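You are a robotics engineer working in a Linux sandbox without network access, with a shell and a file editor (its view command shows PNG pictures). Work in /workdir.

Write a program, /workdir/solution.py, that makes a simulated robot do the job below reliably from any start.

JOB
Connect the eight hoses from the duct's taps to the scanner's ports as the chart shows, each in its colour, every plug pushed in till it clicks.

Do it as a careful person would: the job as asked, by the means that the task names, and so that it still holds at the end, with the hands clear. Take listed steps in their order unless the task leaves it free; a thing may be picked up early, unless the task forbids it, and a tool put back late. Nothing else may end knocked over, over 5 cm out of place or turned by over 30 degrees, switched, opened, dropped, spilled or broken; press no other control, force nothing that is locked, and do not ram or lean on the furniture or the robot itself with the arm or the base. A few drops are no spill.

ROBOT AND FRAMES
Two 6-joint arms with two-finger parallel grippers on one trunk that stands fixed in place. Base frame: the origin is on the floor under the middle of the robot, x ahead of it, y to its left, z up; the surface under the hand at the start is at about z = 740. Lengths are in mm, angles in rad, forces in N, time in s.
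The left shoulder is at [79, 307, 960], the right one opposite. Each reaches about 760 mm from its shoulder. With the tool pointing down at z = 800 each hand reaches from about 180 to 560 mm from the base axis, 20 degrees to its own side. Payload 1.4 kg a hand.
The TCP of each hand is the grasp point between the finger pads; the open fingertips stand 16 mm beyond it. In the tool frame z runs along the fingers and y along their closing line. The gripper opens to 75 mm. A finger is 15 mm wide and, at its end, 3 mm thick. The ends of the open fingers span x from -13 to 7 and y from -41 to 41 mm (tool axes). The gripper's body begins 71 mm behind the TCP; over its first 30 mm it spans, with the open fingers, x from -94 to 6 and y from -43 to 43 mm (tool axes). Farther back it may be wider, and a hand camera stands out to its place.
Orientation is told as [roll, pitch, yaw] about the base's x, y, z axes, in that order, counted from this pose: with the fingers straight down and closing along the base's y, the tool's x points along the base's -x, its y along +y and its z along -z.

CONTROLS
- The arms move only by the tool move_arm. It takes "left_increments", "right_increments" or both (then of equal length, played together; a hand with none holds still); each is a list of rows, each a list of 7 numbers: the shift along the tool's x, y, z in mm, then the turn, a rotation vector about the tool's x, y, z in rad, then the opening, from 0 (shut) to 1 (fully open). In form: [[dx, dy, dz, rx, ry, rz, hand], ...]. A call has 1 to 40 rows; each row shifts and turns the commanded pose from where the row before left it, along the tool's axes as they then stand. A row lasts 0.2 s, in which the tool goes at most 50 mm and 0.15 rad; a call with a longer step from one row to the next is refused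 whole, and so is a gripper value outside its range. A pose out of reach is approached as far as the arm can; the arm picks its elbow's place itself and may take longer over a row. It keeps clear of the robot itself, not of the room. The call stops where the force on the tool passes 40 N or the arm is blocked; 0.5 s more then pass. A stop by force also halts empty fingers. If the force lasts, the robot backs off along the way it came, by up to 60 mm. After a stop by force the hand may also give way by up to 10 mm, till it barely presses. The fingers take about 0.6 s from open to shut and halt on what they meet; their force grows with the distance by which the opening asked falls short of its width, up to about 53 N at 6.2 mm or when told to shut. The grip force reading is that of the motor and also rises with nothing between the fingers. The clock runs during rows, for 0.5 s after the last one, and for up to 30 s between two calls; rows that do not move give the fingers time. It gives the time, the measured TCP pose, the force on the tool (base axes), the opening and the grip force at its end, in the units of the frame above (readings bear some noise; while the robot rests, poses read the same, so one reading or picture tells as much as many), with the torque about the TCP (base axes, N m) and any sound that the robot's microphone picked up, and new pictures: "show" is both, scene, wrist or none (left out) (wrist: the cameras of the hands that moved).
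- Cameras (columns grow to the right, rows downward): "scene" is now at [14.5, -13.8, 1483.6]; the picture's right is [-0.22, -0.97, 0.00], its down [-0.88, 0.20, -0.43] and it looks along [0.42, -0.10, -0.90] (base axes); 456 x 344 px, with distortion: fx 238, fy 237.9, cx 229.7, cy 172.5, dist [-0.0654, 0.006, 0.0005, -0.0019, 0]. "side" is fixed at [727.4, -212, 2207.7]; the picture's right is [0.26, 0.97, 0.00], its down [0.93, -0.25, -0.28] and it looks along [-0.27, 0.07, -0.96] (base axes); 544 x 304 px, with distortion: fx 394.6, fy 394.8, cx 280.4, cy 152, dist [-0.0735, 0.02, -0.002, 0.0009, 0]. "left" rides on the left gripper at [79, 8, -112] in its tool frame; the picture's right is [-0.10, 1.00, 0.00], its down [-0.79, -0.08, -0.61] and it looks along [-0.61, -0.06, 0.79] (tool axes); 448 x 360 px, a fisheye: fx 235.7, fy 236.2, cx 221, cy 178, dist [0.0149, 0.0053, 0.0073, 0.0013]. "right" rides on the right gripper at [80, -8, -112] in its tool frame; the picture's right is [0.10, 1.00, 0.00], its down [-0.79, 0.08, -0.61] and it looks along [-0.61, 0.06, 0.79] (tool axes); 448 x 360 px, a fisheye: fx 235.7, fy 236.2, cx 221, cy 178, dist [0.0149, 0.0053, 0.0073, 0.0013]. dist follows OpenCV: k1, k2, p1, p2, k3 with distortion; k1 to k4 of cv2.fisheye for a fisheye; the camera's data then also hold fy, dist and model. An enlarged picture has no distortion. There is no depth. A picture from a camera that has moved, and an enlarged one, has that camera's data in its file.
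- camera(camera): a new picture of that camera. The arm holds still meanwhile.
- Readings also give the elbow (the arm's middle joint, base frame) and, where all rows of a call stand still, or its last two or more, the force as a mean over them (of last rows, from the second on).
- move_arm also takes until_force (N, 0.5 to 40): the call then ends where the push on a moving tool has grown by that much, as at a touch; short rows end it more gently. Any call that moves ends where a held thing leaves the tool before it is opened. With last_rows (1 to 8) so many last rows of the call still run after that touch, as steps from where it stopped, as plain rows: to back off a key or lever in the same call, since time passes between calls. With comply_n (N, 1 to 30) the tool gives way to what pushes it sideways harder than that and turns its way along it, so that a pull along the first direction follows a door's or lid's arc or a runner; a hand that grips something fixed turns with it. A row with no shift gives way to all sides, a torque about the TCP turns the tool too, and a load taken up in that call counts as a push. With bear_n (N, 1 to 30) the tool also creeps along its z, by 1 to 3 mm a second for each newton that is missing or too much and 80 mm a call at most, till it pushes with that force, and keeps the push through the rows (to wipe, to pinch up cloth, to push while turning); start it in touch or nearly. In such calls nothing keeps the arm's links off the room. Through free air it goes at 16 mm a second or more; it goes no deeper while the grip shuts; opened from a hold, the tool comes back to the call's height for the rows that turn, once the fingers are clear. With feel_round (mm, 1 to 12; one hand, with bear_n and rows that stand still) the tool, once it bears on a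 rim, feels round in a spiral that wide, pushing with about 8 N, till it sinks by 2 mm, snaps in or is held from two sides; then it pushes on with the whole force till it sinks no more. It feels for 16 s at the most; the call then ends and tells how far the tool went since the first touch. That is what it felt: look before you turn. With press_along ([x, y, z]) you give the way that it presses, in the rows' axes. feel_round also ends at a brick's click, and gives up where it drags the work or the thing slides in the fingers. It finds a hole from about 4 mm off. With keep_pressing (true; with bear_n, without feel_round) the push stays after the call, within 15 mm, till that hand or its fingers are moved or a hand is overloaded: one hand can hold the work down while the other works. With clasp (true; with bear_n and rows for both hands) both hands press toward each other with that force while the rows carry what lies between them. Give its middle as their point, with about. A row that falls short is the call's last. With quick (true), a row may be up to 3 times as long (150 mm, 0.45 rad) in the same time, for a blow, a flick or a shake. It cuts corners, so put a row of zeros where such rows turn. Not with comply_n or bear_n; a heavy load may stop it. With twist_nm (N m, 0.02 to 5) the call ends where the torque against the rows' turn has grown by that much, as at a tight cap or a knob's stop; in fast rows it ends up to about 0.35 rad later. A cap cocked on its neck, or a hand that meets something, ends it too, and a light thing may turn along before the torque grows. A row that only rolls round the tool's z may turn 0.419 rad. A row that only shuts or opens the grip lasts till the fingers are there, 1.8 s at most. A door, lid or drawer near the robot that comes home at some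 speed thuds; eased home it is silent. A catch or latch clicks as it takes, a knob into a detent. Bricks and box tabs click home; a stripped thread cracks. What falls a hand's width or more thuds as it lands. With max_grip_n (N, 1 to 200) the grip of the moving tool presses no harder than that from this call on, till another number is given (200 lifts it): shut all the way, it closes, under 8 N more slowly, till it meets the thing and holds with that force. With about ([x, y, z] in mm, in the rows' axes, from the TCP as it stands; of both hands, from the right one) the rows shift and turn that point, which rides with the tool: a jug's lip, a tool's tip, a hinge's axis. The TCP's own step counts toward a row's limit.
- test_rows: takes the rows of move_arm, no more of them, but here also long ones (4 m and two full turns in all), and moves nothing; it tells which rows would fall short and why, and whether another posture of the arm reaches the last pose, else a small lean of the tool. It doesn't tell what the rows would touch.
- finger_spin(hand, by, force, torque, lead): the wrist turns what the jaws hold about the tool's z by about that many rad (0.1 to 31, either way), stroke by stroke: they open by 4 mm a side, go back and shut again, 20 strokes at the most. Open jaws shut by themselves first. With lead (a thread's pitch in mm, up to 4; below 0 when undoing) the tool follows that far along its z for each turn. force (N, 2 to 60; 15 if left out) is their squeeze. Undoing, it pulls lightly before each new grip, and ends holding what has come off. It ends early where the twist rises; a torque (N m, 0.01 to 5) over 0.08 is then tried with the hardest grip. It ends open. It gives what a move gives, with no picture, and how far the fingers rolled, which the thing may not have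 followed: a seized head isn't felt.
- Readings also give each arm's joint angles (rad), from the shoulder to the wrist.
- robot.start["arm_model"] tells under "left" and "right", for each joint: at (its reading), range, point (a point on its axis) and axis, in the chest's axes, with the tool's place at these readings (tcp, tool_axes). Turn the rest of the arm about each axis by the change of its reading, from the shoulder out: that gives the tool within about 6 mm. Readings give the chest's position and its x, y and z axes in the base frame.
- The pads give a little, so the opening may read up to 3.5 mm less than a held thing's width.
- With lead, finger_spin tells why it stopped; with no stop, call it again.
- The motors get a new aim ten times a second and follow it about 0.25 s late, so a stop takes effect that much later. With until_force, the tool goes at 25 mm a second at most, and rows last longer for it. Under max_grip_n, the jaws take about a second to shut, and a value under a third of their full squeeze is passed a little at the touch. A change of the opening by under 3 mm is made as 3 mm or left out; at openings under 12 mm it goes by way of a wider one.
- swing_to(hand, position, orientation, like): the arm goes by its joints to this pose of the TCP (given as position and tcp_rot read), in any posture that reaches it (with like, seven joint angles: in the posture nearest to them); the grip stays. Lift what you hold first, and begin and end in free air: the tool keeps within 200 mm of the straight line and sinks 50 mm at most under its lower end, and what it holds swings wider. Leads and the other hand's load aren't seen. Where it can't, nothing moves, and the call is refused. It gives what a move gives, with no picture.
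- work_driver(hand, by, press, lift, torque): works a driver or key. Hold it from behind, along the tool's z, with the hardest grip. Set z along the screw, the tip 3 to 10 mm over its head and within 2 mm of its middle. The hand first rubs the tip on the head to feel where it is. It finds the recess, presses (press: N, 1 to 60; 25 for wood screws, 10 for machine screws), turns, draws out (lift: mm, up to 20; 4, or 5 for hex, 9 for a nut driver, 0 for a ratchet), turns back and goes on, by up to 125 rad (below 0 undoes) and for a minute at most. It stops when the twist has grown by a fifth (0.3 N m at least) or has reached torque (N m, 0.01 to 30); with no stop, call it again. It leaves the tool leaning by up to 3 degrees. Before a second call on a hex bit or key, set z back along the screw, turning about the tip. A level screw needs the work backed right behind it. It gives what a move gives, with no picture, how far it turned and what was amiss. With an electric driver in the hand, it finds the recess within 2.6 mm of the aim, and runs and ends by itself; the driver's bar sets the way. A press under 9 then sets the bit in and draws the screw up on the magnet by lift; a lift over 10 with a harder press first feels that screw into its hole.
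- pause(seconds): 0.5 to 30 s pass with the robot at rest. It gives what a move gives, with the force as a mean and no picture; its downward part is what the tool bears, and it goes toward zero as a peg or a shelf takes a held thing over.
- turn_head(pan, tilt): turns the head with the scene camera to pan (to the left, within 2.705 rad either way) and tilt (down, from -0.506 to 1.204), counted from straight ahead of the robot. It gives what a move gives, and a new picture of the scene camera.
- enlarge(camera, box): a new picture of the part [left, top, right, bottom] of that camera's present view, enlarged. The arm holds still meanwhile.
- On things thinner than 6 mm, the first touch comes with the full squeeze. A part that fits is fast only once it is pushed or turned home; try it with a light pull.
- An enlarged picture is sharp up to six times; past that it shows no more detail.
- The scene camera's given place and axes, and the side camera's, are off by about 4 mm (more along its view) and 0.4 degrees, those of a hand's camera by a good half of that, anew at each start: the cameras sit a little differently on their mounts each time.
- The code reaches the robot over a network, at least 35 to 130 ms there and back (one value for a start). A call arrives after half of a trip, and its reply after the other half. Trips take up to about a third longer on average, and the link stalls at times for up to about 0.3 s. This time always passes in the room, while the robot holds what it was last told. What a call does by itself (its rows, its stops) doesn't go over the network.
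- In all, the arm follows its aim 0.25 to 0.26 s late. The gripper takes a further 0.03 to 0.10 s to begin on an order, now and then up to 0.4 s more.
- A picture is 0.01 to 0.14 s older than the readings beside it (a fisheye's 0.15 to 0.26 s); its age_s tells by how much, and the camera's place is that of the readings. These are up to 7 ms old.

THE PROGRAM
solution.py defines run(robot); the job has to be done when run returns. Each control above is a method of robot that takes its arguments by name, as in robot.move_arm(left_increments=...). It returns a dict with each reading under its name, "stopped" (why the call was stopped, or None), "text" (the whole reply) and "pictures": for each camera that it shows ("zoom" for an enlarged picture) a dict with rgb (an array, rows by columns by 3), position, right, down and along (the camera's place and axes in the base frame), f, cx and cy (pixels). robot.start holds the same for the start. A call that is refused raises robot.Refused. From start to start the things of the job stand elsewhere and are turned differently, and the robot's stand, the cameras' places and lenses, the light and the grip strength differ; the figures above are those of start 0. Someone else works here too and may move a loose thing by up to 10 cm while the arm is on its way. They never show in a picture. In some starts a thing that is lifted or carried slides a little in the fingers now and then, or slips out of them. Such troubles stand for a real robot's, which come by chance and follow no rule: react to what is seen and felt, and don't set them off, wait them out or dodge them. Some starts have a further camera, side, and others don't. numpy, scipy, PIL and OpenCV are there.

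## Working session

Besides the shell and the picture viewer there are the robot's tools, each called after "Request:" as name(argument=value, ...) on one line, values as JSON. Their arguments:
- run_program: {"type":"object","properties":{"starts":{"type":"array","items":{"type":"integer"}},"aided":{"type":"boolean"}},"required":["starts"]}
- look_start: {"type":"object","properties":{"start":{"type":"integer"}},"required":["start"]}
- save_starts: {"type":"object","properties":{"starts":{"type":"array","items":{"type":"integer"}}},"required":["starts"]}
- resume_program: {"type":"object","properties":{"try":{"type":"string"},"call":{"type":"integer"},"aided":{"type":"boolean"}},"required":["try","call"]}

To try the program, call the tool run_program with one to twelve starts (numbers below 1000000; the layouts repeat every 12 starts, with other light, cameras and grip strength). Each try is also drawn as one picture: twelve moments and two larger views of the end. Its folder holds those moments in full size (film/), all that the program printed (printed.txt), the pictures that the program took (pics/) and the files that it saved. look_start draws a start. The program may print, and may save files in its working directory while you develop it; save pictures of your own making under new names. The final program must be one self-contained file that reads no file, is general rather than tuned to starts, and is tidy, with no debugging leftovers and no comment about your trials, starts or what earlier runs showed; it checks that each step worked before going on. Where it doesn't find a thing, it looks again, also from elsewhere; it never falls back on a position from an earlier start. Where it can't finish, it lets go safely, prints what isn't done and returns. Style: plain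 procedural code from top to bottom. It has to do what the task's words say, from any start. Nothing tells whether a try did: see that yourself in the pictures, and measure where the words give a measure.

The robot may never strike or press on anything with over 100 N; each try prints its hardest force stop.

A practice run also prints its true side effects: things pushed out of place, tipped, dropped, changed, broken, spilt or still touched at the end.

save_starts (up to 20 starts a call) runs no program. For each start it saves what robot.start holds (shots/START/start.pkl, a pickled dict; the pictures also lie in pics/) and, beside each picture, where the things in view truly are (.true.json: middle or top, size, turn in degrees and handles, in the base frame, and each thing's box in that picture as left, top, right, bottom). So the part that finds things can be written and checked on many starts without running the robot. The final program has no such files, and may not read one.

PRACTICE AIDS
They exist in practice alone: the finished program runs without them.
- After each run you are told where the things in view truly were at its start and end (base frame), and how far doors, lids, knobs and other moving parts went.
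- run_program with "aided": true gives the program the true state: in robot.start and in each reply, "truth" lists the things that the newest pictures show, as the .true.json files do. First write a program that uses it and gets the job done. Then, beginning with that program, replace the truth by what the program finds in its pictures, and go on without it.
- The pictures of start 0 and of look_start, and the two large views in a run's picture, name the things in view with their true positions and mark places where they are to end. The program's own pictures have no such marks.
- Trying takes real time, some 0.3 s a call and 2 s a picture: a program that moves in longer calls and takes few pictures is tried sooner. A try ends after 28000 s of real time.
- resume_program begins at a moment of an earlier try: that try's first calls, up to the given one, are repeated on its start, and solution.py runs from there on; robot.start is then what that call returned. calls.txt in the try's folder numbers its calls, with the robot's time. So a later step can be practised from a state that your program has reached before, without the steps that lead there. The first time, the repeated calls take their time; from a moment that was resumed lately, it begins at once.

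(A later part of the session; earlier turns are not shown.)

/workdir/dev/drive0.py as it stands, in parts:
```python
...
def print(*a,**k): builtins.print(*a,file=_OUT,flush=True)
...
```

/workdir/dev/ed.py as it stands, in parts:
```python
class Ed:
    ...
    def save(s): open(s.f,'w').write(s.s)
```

```bash
cd /workdir && md5sum solution.py && cat runs/064_start86/printed.txt | head -40 && ls runs/064_start86/pics | wc -l && head -30 runs/064_start86/calls.txt && stat -c '%y %n' runs/064_start*/film.png
```

```text
af0276ce80d22b737aac3174e96593a7  solution.py
red hose from C to 5: the plug has shifted in the fingers
red hose from B to 1: the pin does not go into hole 1
red hose from B to 1: the pin does not find hole 1
red hose from B to 1: the pin does not find hole 1
red hose from B to 1: the hand is held back
red hose from B to 1: the plug has shifted in the fingers
red hose from B to 1: the pin does not find hole 1
red hose from B to 1: the pin does not find hole 1
red hose from B to 1: the pin does not find hole 1
red hose from B to 1: the pin does not find hole 1
red hose from B to 1: the pin does not find hole 1
red hose from B to 1: the pin does not find hole 1
blue hose from E to 7: the pin does not find hole E
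red hose from B to 1: the pin does not go into hole 1
red hose from B to 1: the pin does not find hole B
red hose from B to 1: the pin does not find hole B
red hose from B to 1: the pin does not find hole 1
red hose from B to 1: the pin does not find hole B
red hose from B to 1: the pin does not find hole 1
red hose from B to 1: the pin does not find hole B
red hose from B to 1: the pin does not find hole 1
red hose from B to 1: the pin does not find hole 1
red hose from B to 1: the pin does not find hole B
red hose from B to 1: the pin does not find hole B
Not done: no plug has clicked into 1, B
4316
1 3.2 s move_arm
2 3.3 s enlarge
3 3.4 s enlarge
4 4.8 s move_arm
5 5.0 s enlarge
6 5.1 s enlarge
7 6.7 s move_arm
8 6.8 s enlarge
9 6.9 s enlarge
10 8.5 s move_arm
11 10.7 s move_arm
12 11.5 s swing_to
13 12.3 s swing_to
14 13.7 s turn_head
15 13.8 s enlarge
16 13.9 s enlarge
17 14.1 s enlarge
18 14.2 s enlarge
19 14.3 s enlarge
20 15.8 s turn_head
21 15.9 s enlarge
22 16.0 s enlarge
23 16.1 s enlarge
24 16.2 s enlarge
25 23.8 s move_arm
26 25.4 s move_arm
27 25.5 s enlarge
28 27.9 s move_arm
29 28.0 s enlarge
30 29.8 s move_arm
1970-01-01 00:00:00.000000000 +0000 runs/064_start84/film.png
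1970-01-01 00:00:00.000000000 +0000 runs/064_start85/film.png
1970-01-01 00:00:00.000000000 +0000 runs/064_start86/film.png
1970-01-01 00:00:00.000000000 +0000 runs/064_start87/film.png
1970-01-01 00:00:00.000000000 +0000 runs/064_start88/film.png
1970-01-01 00:00:00.000000000 +0000 runs/064_start89/film.png
1970-01-01 00:00:00.000000000 +0000 runs/064_start90/film.png
1970-01-01 00:00:00.000000000 +0000 runs/064_start91/film.png
1970-01-01 00:00:00.000000000 +0000 runs/064_start92/film.png
1970-01-01 00:00:00.000000000 +0000 runs/064_start93/film.png
1970-01-01 00:00:00.000000000 +0000 runs/064_start94/film.png
1970-01-01 00:00:00.000000000 +0000 runs/064_start95/film.png
```

View /workdir/runs/064_start86/film.png

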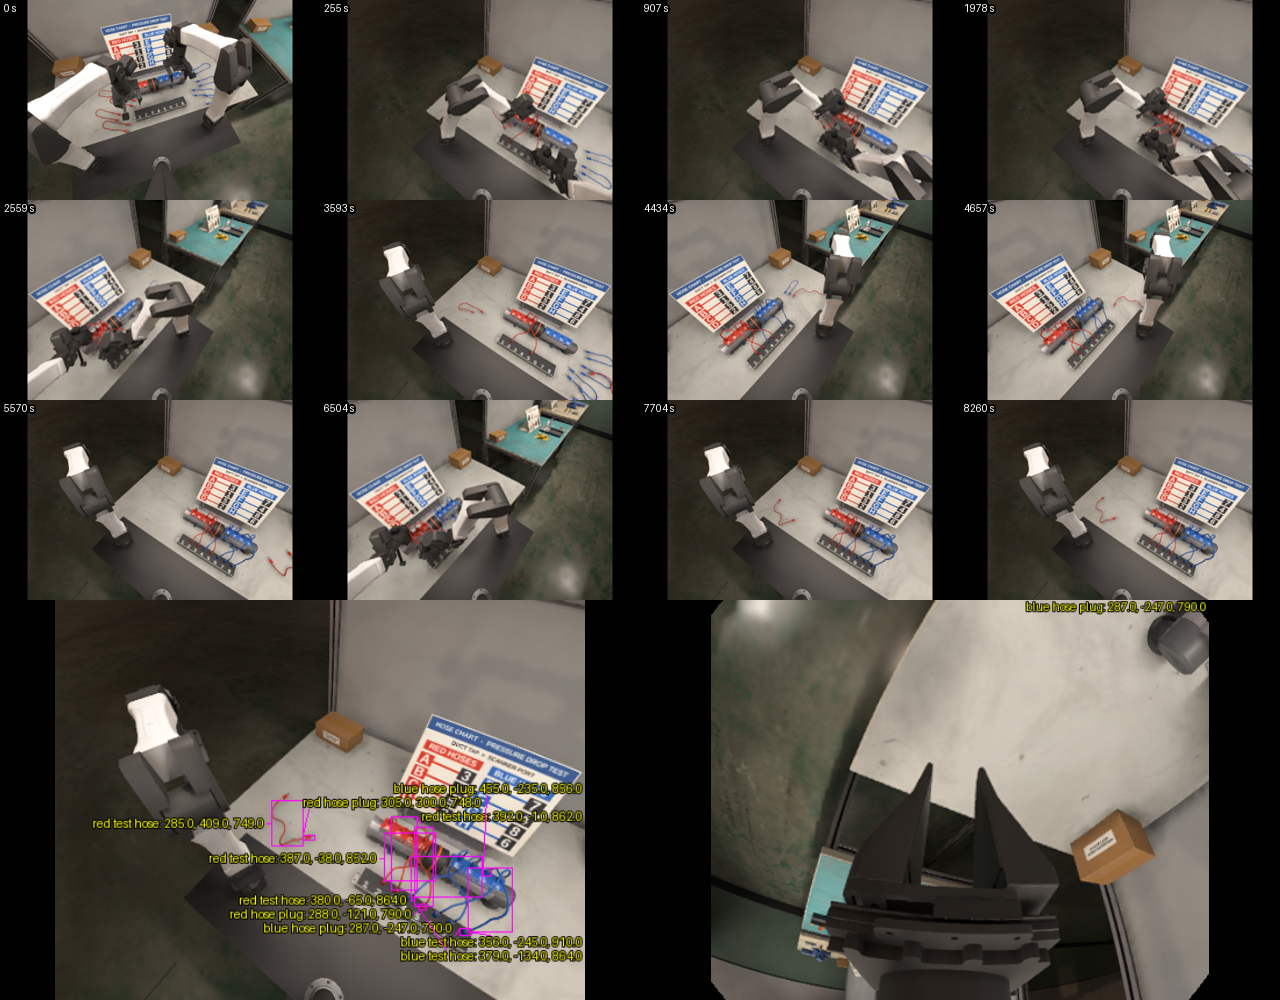

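```bash
cd /workdir && ls runs/064_start84 runs/064_start84/film && python3 - <<'EOF'
from PIL import Image
import glob
for f in sorted(glob.glob('runs/064_start84/film/*'))[-4:]:
    try: print(f, Image.open(f).size)
    except Exception as e: print(f, e)
EOF
ls runs/064_start84/pics | tail -5; tail -5 runs/064_start84/calls.txt
```

```text
runs/064_start84:
calls.txt
film
film.png
pics
printed.txt
solution.py

runs/064_start84/film:
00_0s.png
01_43s.png
02_98s.png
03_169s.png
04_272s.png
05_405s.png
06_568s.png
07_688s.png
08_840s.png
09_1017s.png
10_1159s.png
11_1360s.png
runs/064_start84/film/08_840s.png (640, 400)
runs/064_start84/film/09_1017s.png (640, 400)
runs/064_start84/film/10_1159s.png (640, 400)
runs/064_start84/film/11_1360s.png (640, 400)
901_zoom.png
903_zoom.json
903_zoom.png
906_zoom.json
906_zoom.png
862 1348.2 s move_arm
863 1353.2 s move_arm
864 1354.0 s swing_to
865 1359.6 s move_arm
866 1360.4 s swing_to
```

```bash
cd /workdir && python3 - <<'EOF'
from PIL import Image, ImageDraw
import glob, numpy as np
runs=[84,85,87,88,89,90,91,92,93,94,95]
tiles=[]
for s in runs:
    im=Image.open(sorted(glob.glob(f'runs/064_start{s}/film/*'))[-1]).convert('RGB')
    a=np.asarray(im).astype(int)
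    m=((a[...,0]-a[...,1]>70)&(a[...,0]-a[...,2]>70))|((a[...,2]-a[...,0]>60)&(a[...,2]-a[...,1]>30))
    ys,xs=np.nonzero(m); cx,cy=np.median(xs),np.median(ys)+15
    t=im.crop((int(cx-120),int(cy-105),int(cx+120),int(cy+105))).resize((660,578),Image.LANCZOS)
    ImageDraw.Draw(t).text((5,5),str(s),fill=(255,255,0)); tiles.append(t)
for k,part in enumerate((tiles[:6],tiles[6:])):
    M=Image.new('RGB',(1980,1156))
    for i,t in enumerate(part): M.paste(t,(660*(i%3),578*(i//3)))
    M.save(f'tmp/ends{k}.png')
EOF
```

```text
(no output)
```

View /workdir/tmp/ends0.png

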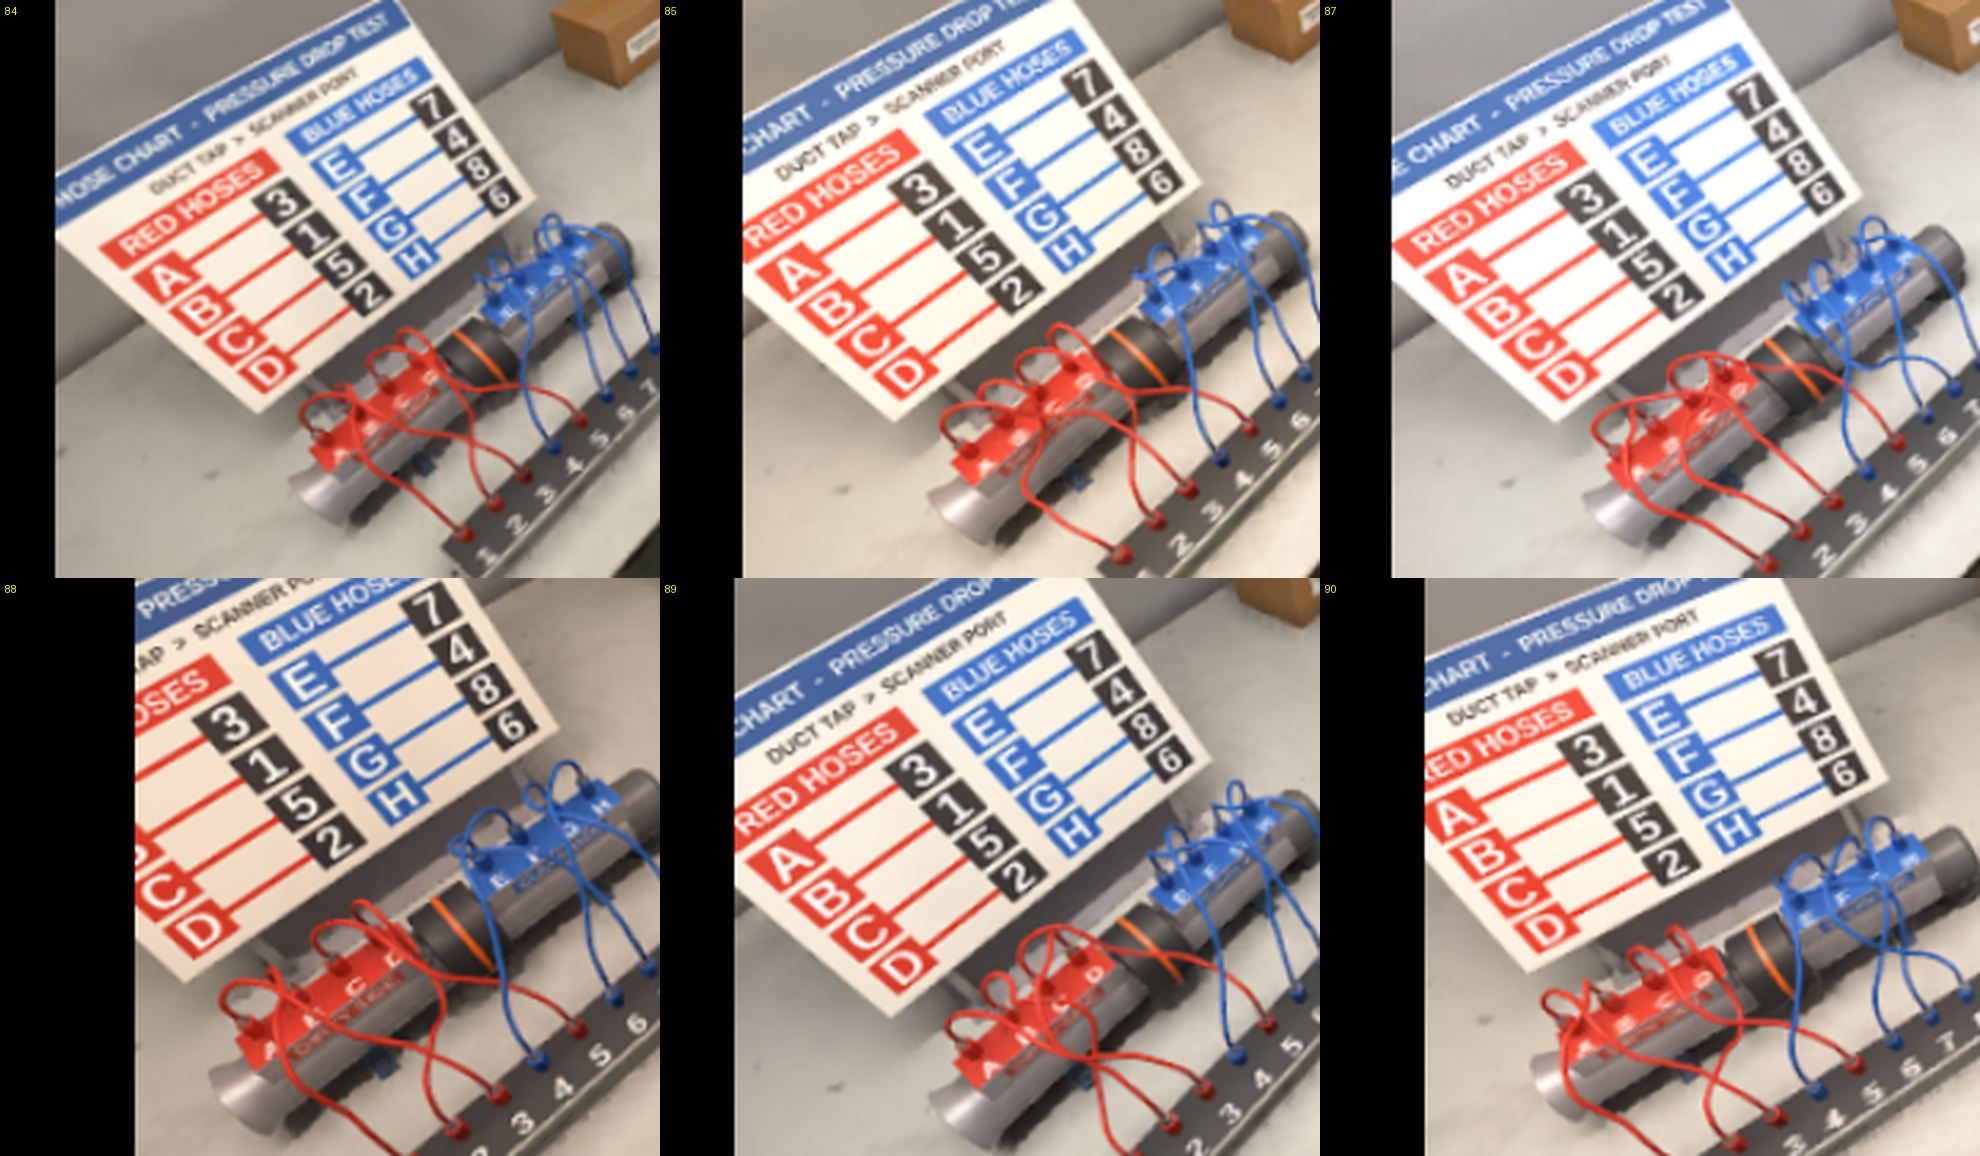

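View /workdir/tmp/ends1.png

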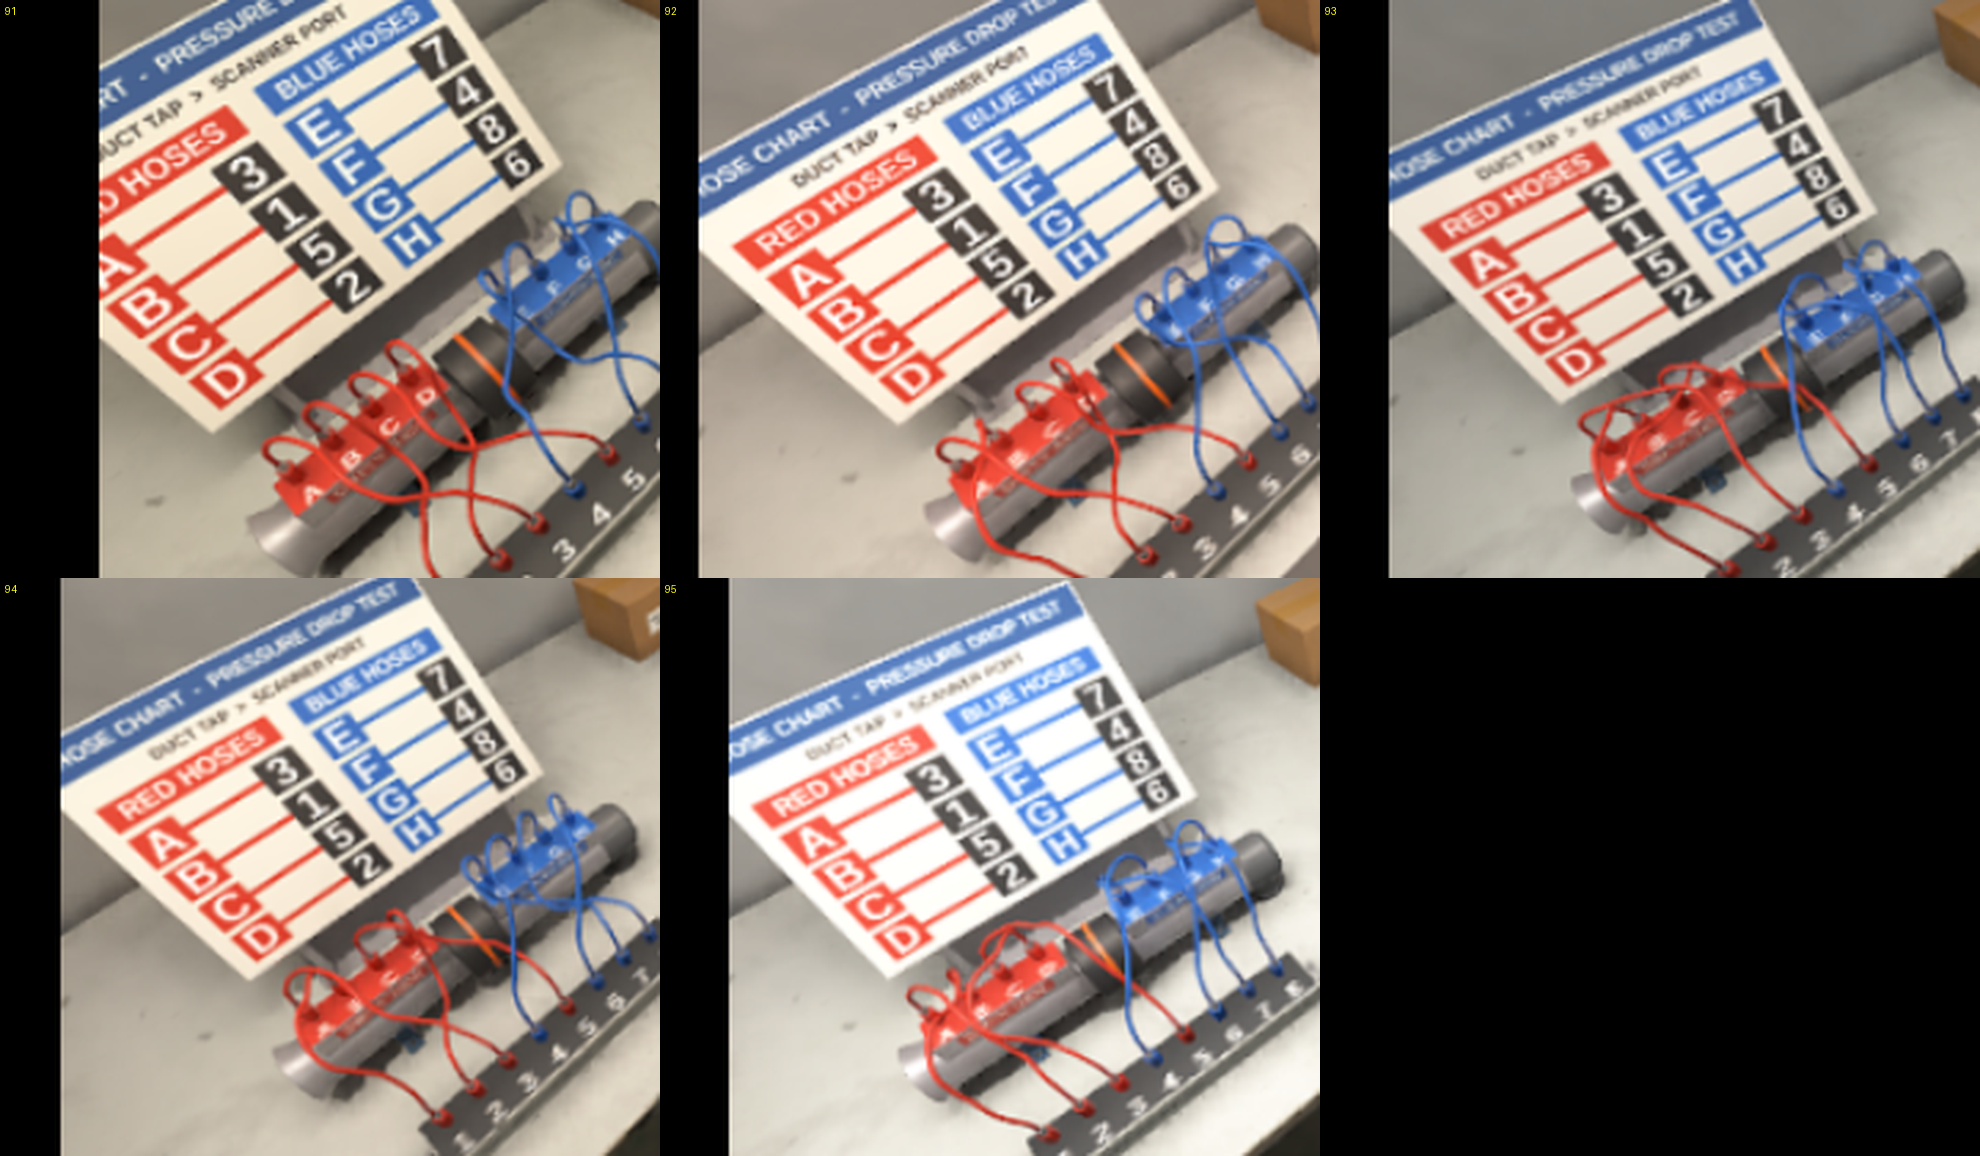

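```bash
cd /workdir && python3 - <<'EOF'
from PIL import Image, ImageDraw
import glob, numpy as np
runs=[84,85,87,88,89,90,91,92,93,94,95]
M=Image.new('RGB',(4*500,3*500))
for i,s in enumerate(runs):
    im=Image.open(sorted(glob.glob(f'runs/064_start{s}/film/*'))[-1]).convert('RGB')
    a=np.asarray(im).astype(int)
    m=((a[...,0]-a[...,1]>70)&(a[...,0]-a[...,2]>70))|((a[...,2]-a[...,0]>60)&(a[...,2]-a[...,1]>30))
    ys,xs=np.nonzero(m); cx,cy=np.median(xs)+70,np.median(ys)+75
    t=im.crop((int(cx-105),int(cy-105),int(cx+105),int(cy+105))).resize((500,500),Image.LANCZOS)
    ImageDraw.Draw(t).text((5,5),str(s),fill=(255,255,0)); M.paste(t,(500*(i%4),500*(i//4)))
M.save('tmp/ends.png')
EOF
echo "no click heard:"; grep -l "no click heard" runs/0[45]*/out.txt; grep -h -c "no click heard" runs/05[49]*/out.txt | tr '\n' ' '; echo; echo SEATs; cat runs/05[49]*/out.txt | grep -c " SEAT "; grep -h "  depth" runs/05[49]*/out.txt | awk '{print $NF}' | sort -n | tail -15 | tr '\n' ' '; cat runs/064_start92/pics/$(ls runs/064_start92/pics | grep json | tail -1)
```

```text
no click heard:
0 0 0 0 0 0 0 0 0 0 0 0 0 0 0 0 0 0 0 0 0 0 0 0 
SEATs
380
9.841 9.926 10.076 10.079 10.087 10.134 10.635 10.724 10.812 10.954 11.036 11.068 11.097 11.126 11.747 {"position": [214.1, -5.8, 860.2], "right": [0.8697, 0.4922, 0.037], "down": [0.1068, -0.2611, 0.9594], "along": [0.4819, -0.8305, -0.2796], "f": 762.4, "cx": 221.9, "cy": 306.1, "age_s": 0.171}
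```

View /workdir/tmp/ends.png

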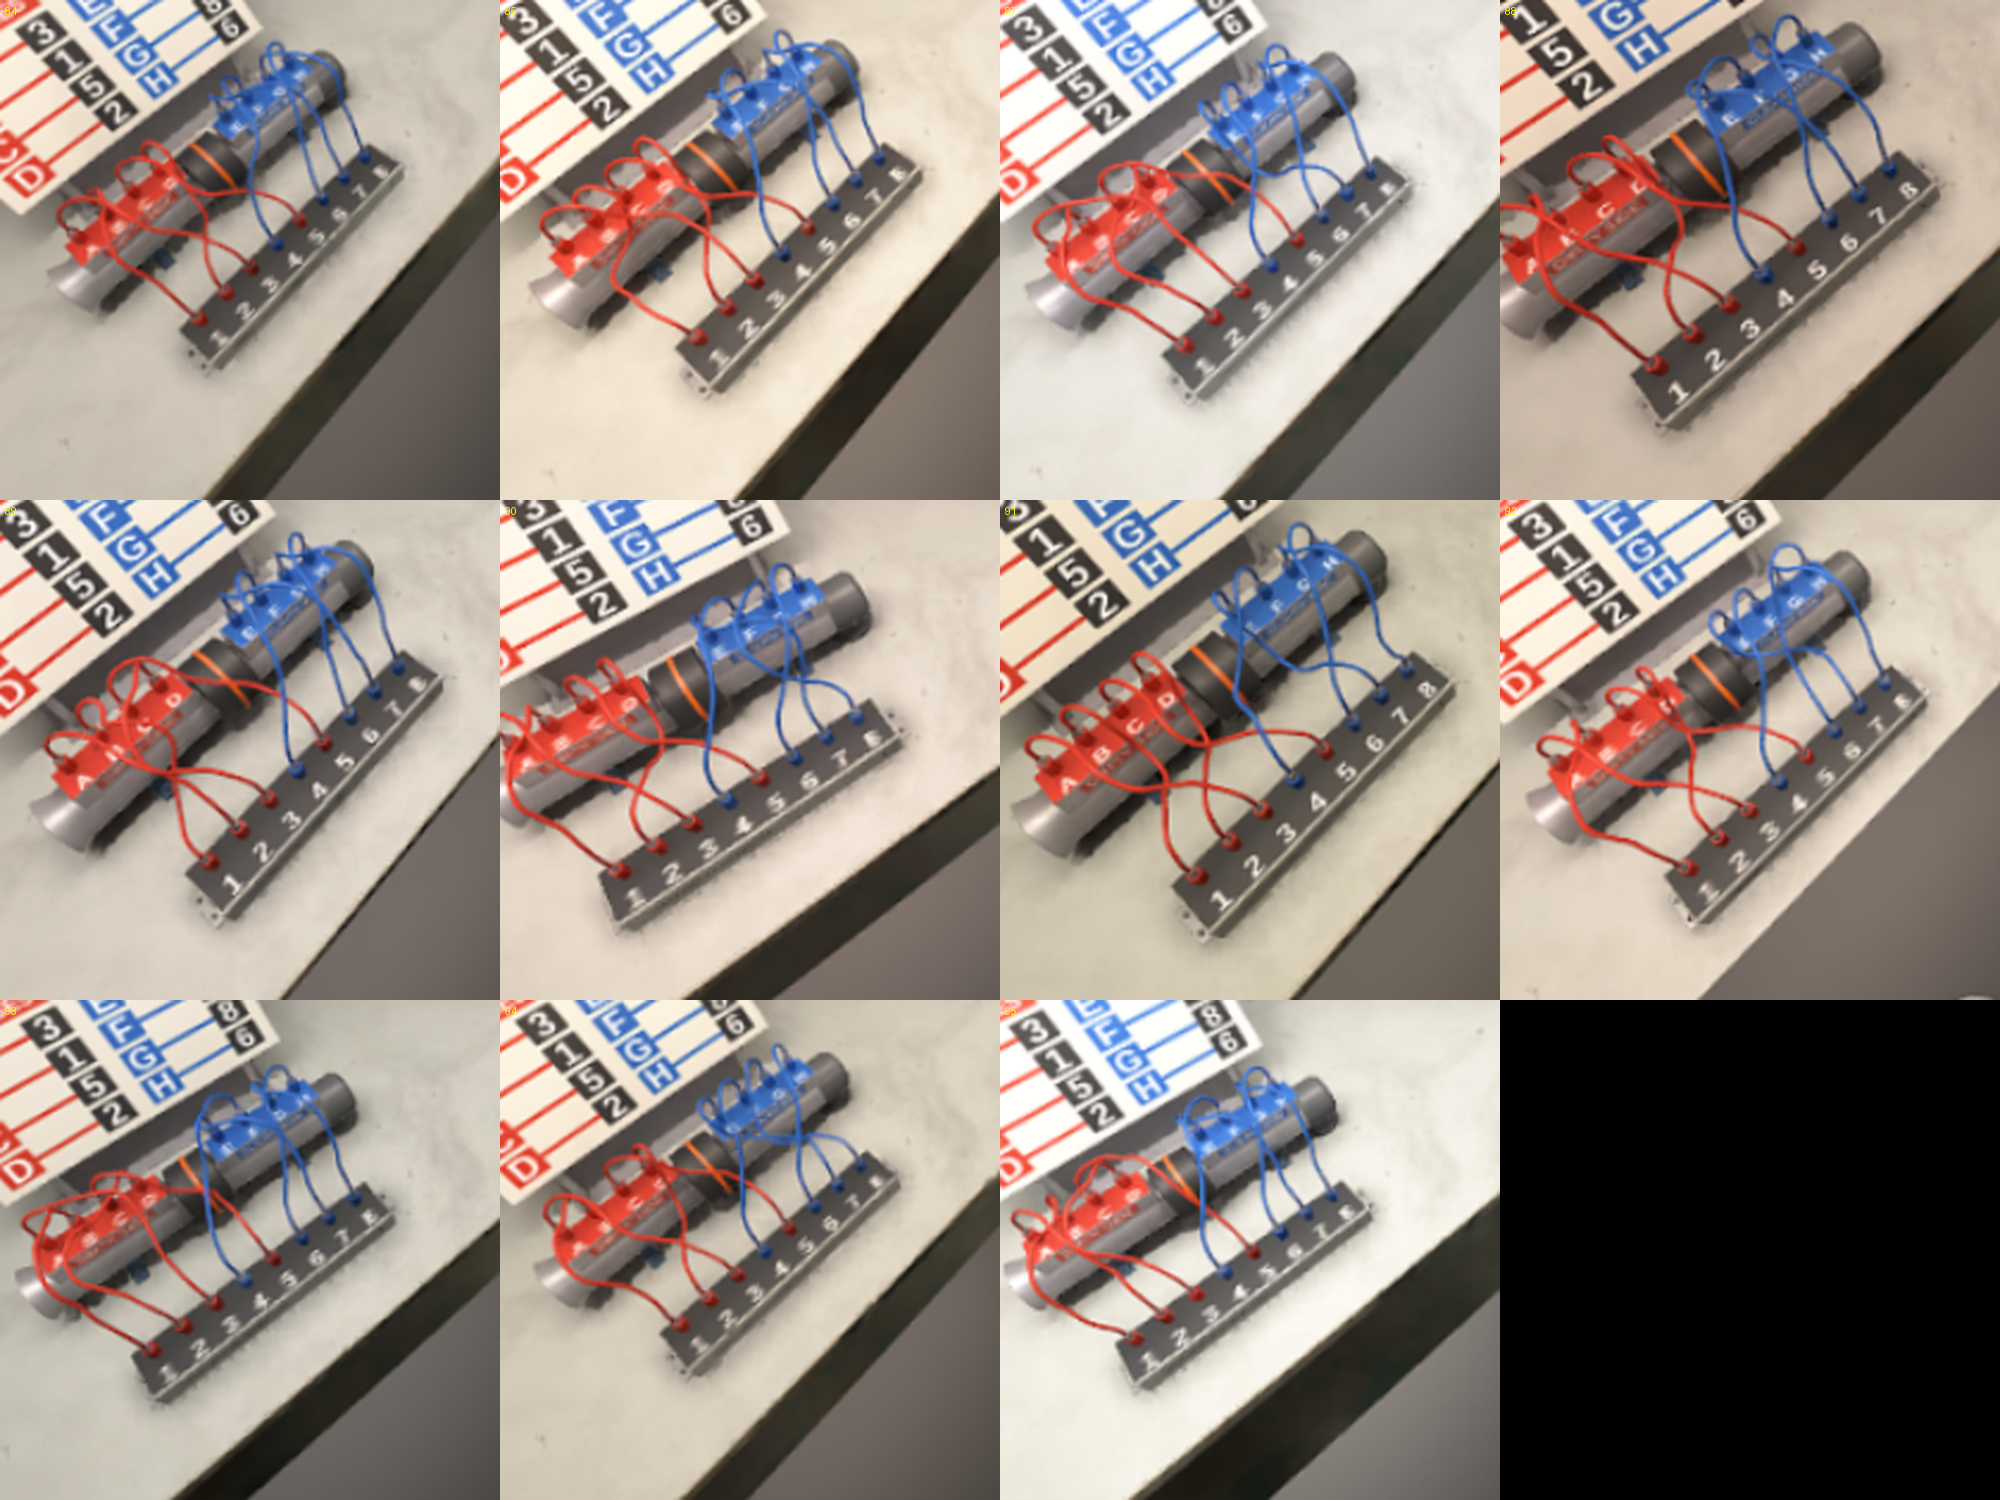

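```bash
cd /workdir && cat dev/picof.py; n=$(grep -n " SEAT " runs/059_start68/out.txt | head -3); echo "$n"; grep -B6 -A4 " SEAT " runs/059_start68/out.txt | head -70 | cut -c1-200
```

```text
import sys,os
def picof(run,call):
    d='/workdir/runs/'+run; pics=sorted((f for f in os.listdir(d+'/pics') if f.endswith('.png') and not f.startswith('000')),key=lambda f:int(f.split('_')[0]))
    calls=[int(l.split()[0]) for l in open(d+'/calls.txt') if l.strip() and l.split()[0].isdigit() and l.split()[-1] in('enlarge','turn_head','camera')]
    return d+'/pics/'+pics[calls.index(call)]
if __name__=='__main__': print(*[picof(sys.argv[1],int(c)) for c in sys.argv[2:]])
73:  79  114.5 SEAT left D 28
83:  90  134.4 SEAT right 2 34s
145: 162  248.1 SEAT left C 28
  76  109.1   press 14
  78  111.7   track right 0.713
  78  111.7 watch r 2 s 0.96 ahead 3.5 left -0.0 h -7.4 view -0.0 0.2 lean 0.7 held [24.  -0.7 23.3]
  78  111.7 SEAL right 2 14 7.347
  78  111.7   press 28
  79  111.7   !! move_arm ['heard: snap']
  79  114.5 SEAT left D 28
  84  122.2   light 6.6 13.8 21.753
  86  127.2 NOTE tilted 22 55.4 [-0.8 -2.2  4.9]
  87  127.2 held r [298.  51. 792.] pin 6.6 y -0.3 dep 8.6 th 41.9 side -0.4 roll -30 mis 0.06 q 0.70 w 12.9
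  87  127.2   press 28
  89  131.7   track right 0.654
  89  131.7 watch r 2 s 0.98 ahead 4.2 left -0.1 h -10.2 view -0.7 0.1 lean 8.1 held [17.2 -0.4 30.5]
  89  131.7   depth 9.582
  89  131.7   press 34
  90  131.7   !! move_arm ['heard: snap']
  90  134.4 SEAT right 2 34s
  93  139.2 ====== ('C', '5', 'red')
  93  139.2 checkpoint
  95  146.7   swung left [  7.  -7. -10.  12.  -4.  -7.]
  96  147.5   swung right [ -6.   6. -14.   6.  -2.   4.]
--
 159  242.6   press 14
 161  245.3   track right 0.735
 161  245.3 watch r 5 s 0.95 ahead 3.5 left -0.4 h -7.3 view -1.1 0.3 lean 2.4 held [21.3 -0.3 28.6]
 161  245.3 SEAL right 5 14 7.425
 161  245.3   press 28
 162  245.3   !! move_arm ['heard: snap']
 162  248.1 SEAT left C 28
 167  255.8   light 6.4 13.6 20.342
 169  260.6 NOTE tilted 21 56.7 [-2.1 -0.5  3.8]
 170  260.6 held r [293. -77. 793.] pin 5.7 y -0.9 dep 7.5 th 36.6 side -0.6 roll 30 mis 0.05 q 0.69 w 13.1
 170  260.6   press 28
 172  264.8   track right 0.639
 172  264.8 watch r 5 s 0.97 ahead 1.2 left -1.3 h -7.2 view -3.5 0.2 lean 5.2 held [15.7 -1.4 30.4]
 172  264.8   depth 8.673
 172  264.8   press 34
 173  264.8   !! move_arm ['heard: snap']
 173  267.6 SEAT right 5 34s
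 176  272.3 ====== ('B', '1', 'red')
 176  272.3 checkpoint
 179  281.2   swung left [-2. -0.  8. -6.  5.  5.]
 180  282.0   swung right [-3.  5.  0. -7. -1. -1.]
--
 246  376.6   press 14
 248  379.3   track right 0.716
 248  379.3 watch r 1 s 0.94 ahead 2.5 left -0.3 h -6.0 view -0.1 -0.1 lean 1.4 held [18.4 -0.4 28.6]
 248  379.3 SEAL right 1 14 5.894
 248  379.3   press 28
 249  379.3   !! move_arm ['heard: snap']
 249  382.0 SEAT left B 28
 254  389.8   light 6.2 15.0 19.306
 256  394.5 NOTE tilted 19 55.9 [-0.6 -2.1  4.1]
 257  394.5 held r [297.  90. 797.] pin 4.3 y -0.9 dep 9.4 th 35.8 side 0.2 roll -20 mis 0.07 q 0.65 w 13.9
 257  394.5   press 28
 259  398.9   track right 0.586
 259  398.9 watch r 1 s 0.93 ahead 0.6 left -0.4 h -6.9 view -2.4 -0.3 lean 4.0 held [12.9 -0.7 30.7]
 259  398.9   depth 7.816
 259  398.9   press 34
 260  398.9   !! move_arm ['heard: snap']
 260  401.5 SEAT right 1 34s
 263  406.3 ====== ('A', '3', 'red')
 263  406.3 checkpoint
 266  415.0   swung left [-3. -3.  3. -5. 10.  5.]
 267  415.8   swung right [  3.   7.   7.  -2. -11.   1.]
--
 333  507.2   press 14
 335  509.9   track right 0.665
 335  509.9 watch r 3 s 0.93 ahead 4.1 left -0.0 h -7.0 view 0.5 0.1 lean 0.5 held [19.1 -0.3 27.4]
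 335  509.9 SEAL right 3 14 6.799
```

```bash
cd /workdir && python3 - <<'EOF'
import os,json,re
def load(run):
    d='runs/'+run
    C=[(int(l.split()[0]),float(l.split()[1]),l.split()[-1]) for l in open(d+'/calls.txt') if l.strip() and l.split()[0].isdigit()]
    js=sorted((f for f in os.listdir(d+'/pics') if f.endswith('.json') and not f.startswith('000')),key=lambda f:int(f.split('_')[0]))
    pc=[c[0] for c in C if c[2] in('enlarge','turn_head','camera')]
    return C,{n:json.load(open(d+'/pics/'+f))['position'] for n,f in zip(pc,js)}
def show(run,a,b):
    C,P=load(run); out=[]
    for i in range(a,min(b,len(C))):
        n,t,k=C[i]; dt=t-C[i-1][1]
        out.append(f'\n {n} pic{[round(x) for x in P[n]]}' if n in P else f'{k[0]}{dt:.1f}')
    print(run,' '.join(out))
def ends(run):
    C,P=load(run)
    return [C[i][0] for i in range(30,len(C)) if C[i][2]=='turn_head' and C[i-1][2]=='swing_to']
show('059_start68',73,98)
print(ends('064_start92'),ends('064_start93'))
for run in('064_start92','064_start93'):
    for e in ends(run)[:8 if '93' in run else 2]: show(run,e-30,e)
EOF
```

```text
059_start68 
 74 pic[216, -66, 810] m2.7 
 76 pic[360, 116, 873] m2.5 
 78 pic[216, -66, 805] m2.7 m1.2 m1.6 m1.6 m2.0 m1.3 m3.6 m1.4 
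 87 pic[227, -57, 860] m4.4 
 89 pic[225, -58, 856] m2.6 m1.2 m1.6 m2.0 m6.7 s0.8 s0.8 
 97 pic[11, 46, 1495] 
 98 pic[11, 46, 1495]
[101, 215, 298, 383, 513, 602, 623, 703, 724] [40, 117, 195, 207, 228, 304, 316, 328, 349, 503, 590, 611, 694, 774, 795]
064_start92 m0.7 m0.7 m0.8 m0.7 m1.6 
 77 pic[219, -72, 812] m2.7 
 79 pic[360, 116, 874] m2.6 
 81 pic[219, -72, 807] m2.7 m1.1 m1.6 m1.5 m2.0 m1.3 m3.4 m1.3 
 90 pic[230, -61, 862] m4.3 
 92 pic[229, -62, 860] m2.6 m1.2 m1.5 m2.0 m1.1 m7.0 s0.8 s0.7 
 101 pic[12, 46, 1495]
064_start92 m4.3 
 187 pic[234, -184, 871] m1.6 m1.7 m1.4 
 191 pic[241, -177, 887] m2.7 
 193 pic[243, -176, 890] m1.5 
 195 pic[244, -175, 891] m1.4 m5.4 
 198 pic[240, -219, 806] m1.8 
 200 pic[246, -211, 807] m1.3 
 202 pic[246, -210, 808] m2.8 m3.6 m1.4 
 206 pic[255, -198, 859] m3.1 m1.1 m1.6 m1.9 m1.2 m7.3 s0.8 s0.8 
 215 pic[12, 46, 1495]
064_start93 m2.2 s0.7 s0.8 
 14 pic[27, 0, 1495] 
 15 pic[27, 0, 1495] 
 16 pic[27, 0, 1495] 
 17 pic[27, 0, 1495] 
 18 pic[27, 0, 1495] 
 19 pic[27, 0, 1495] 
 20 pic[8, 50, 1495] 
 21 pic[8, 50, 1495] 
 22 pic[8, 50, 1495] 
 23 pic[8, 50, 1495] 
 24 pic[8, 50, 1495] m8.5 m1.6 
 27 pic[323, 311, 966] m2.0 
 29 pic[326, 329, 913] m1.8 m1.6 
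 32 pic[327, 332, 895] m1.7 m1.4 m1.1 m1.8 m1.6 m4.2 s0.7 
 40 pic[8, 50, 1495]
064_start93 
 88 pic[268, -6, 878] 
 89 pic[268, -6, 878] m2.7 
 91 pic[281, 8, 841] m1.6 
 93 pic[280, 10, 831] m1.3 
 95 pic[279, 12, 830] m1.6 m0.8 m1.6 
 99 pic[278, 10, 824] m2.6 
 101 pic[456, 168, 877] m2.5 
 103 pic[279, 10, 819] m2.9 m1.2 m1.6 m1.6 m1.9 m2.4 m1.1 m1.6 m2.0 m1.1 m6.3 s0.7 s0.8 
 117 pic[8, 50, 1495]
064_start93 m2.9 
 167 pic[283, -115, 843] m1.6 
 169 pic[280, -113, 830] m1.2 
 171 pic[280, -112, 830] m1.5 m0.8 m0.8 m0.7 m1.6 
 177 pic[278, -113, 823] m2.7 
 179 pic[430, 177, 876] m2.6 
 181 pic[279, -113, 819] m2.6 m1.2 m1.6 m1.5 m2.0 m2.4 m1.1 m1.6 m2.0 m1.1 m6.0 s0.8 s0.8 
 195 pic[8, 50, 1495]
064_start93 m2.7 
 179 pic[430, 177, 876] m2.6 
 181 pic[279, -113, 819] m2.6 m1.2 m1.6 m1.5 m2.0 m2.4 m1.1 m1.6 m2.0 m1.1 m6.0 s0.8 s0.8 
 195 pic[8, 50, 1495] 
 196 pic[8, 50, 1495] 
 197 pic[8, 50, 1495] 
 198 pic[8, 50, 1495] 
 199 pic[8, 50, 1495] m8.2 m1.6 
 202 pic[634, 239, 970] m2.5 m1.1 m4.0 s0.8 
 207 pic[8, 50, 1495]
064_start93 
 199 pic[8, 50, 1495] m8.2 m1.6 
 202 pic[634, 239, 970] m2.5 m1.1 m4.0 s0.8 
 207 pic[8, 50, 1495] 
 208 pic[8, 50, 1495] 
 209 pic[8, 50, 1495] 
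 210 pic[8, 50, 1495] 
 211 pic[8, 50, 1495] m10.7 m1.6 
 214 pic[554, 438, 906] m1.6 m1.4 m1.2 m1.0 m1.5 m2.6 m4.8 m4.8 m1.1 m1.8 m1.6 m7.3 s0.8 
 228 pic[8, 50, 1495]
064_start93 
 275 pic[293, 49, 884] m2.8 
 277 pic[285, 52, 841] m1.6 
 279 pic[280, 54, 827] m1.2 
 281 pic[280, 55, 826] m1.6 m0.8 m0.7 m1.6 
 286 pic[278, 54, 819] m2.6 
 288 pic[441, 233, 875] m2.5 
 290 pic[278, 54, 815] m2.6 m1.1 m1.6 m1.6 m1.9 m2.4 m1.2 m1.5 m2.0 m1.2 m4.5 s0.8 s0.8 
 304 pic[8, 50, 1495]
064_start93 m2.6 
 288 pic[441, 233, 875] m2.5 
 290 pic[278, 54, 815] m2.6 m1.1 m1.6 m1.6 m1.9 m2.4 m1.2 m1.5 m2.0 m1.2 m4.5 s0.8 s0.8 
 304 pic[8, 50, 1495] 
 305 pic[8, 50, 1495] 
 306 pic[8, 50, 1495] 
 307 pic[8, 50, 1495] 
 308 pic[8, 50, 1495] m4.9 m1.7 
 311 pic[635, 238, 969] m2.4 m1.2 m4.0 s0.8 
 316 pic[8, 50, 1495]
064_start93 m2.0 m1.2 m4.5 s0.8 s0.8 
 304 pic[8, 50, 1495] 
 305 pic[8, 50, 1495] 
 306 pic[8, 50, 1495] 
 307 pic[8, 50, 1495] 
 308 pic[8, 50, 1495] m4.9 m1.7 
 311 pic[635, 238, 969] m2.4 m1.2 m4.0 s0.8 
 316 pic[8, 50, 1495] 
 317 pic[8, 50, 1495] 
 318 pic[8, 50, 1495] 
 319 pic[8, 50, 1495] 
 320 pic[8, 50, 1495] m4.8 m1.6 
 323 pic[635, 239, 974] m2.4 m1.2 m4.0 s0.7 
 328 pic[8, 50, 1495]
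```

```bash
cd /workdir && python3 - <<'EOF'
import os,json
d='runs/064_start93'
C=[(int(l.split()[0]),float(l.split()[1]),l.split()[-1]) for l in open(d+'/calls.txt') if l.strip() and l.split()[0].isdigit()]
js=sorted((f for f in os.listdir(d+'/pics') if f.endswith('.json') and not f.startswith('000')),key=lambda f:int(f.split('_')[0]))
P={n:json.load(open(d+'/pics/'+f))['position'] for n,f in zip([c[0] for c in C if c[2] in('enlarge','turn_head','camera')],js)}
print(' '.join(f'\n {C[i][0]} pic{[round(x) for x in P[C[i][0]]]}' if C[i][0] in P else f'{C[i][2][0]}{C[i][1]-C[i-1][1]:.1f}' for i in range(468,503)))
EOF
cmp solution.py runs/064_start95/solution.py && echo "solution.py is the tested file"; grep -nE "DEV|dev_|log\(|open\(" solution.py
```

```text
m1.2 
 470 pic[281, -31, 827] m1.3 
 472 pic[281, -30, 827] m1.3 
 474 pic[281, -30, 826] m1.7 m0.7 m0.8 m0.7 m0.8 m0.8 m0.7 m1.6 
 483 pic[281, -29, 819] m2.6 
 485 pic[421, 237, 884] m2.6 
 487 pic[282, -29, 814] m2.6 
 489 pic[420, 238, 882] m2.5 m1.2 m1.6 m1.5 m2.0 m2.4 m1.1 m1.6 m2.0 m1.1 m6.4 s0.8 s0.8 
 503 pic[7, -50, 1495]
solution.py is the tested file
```

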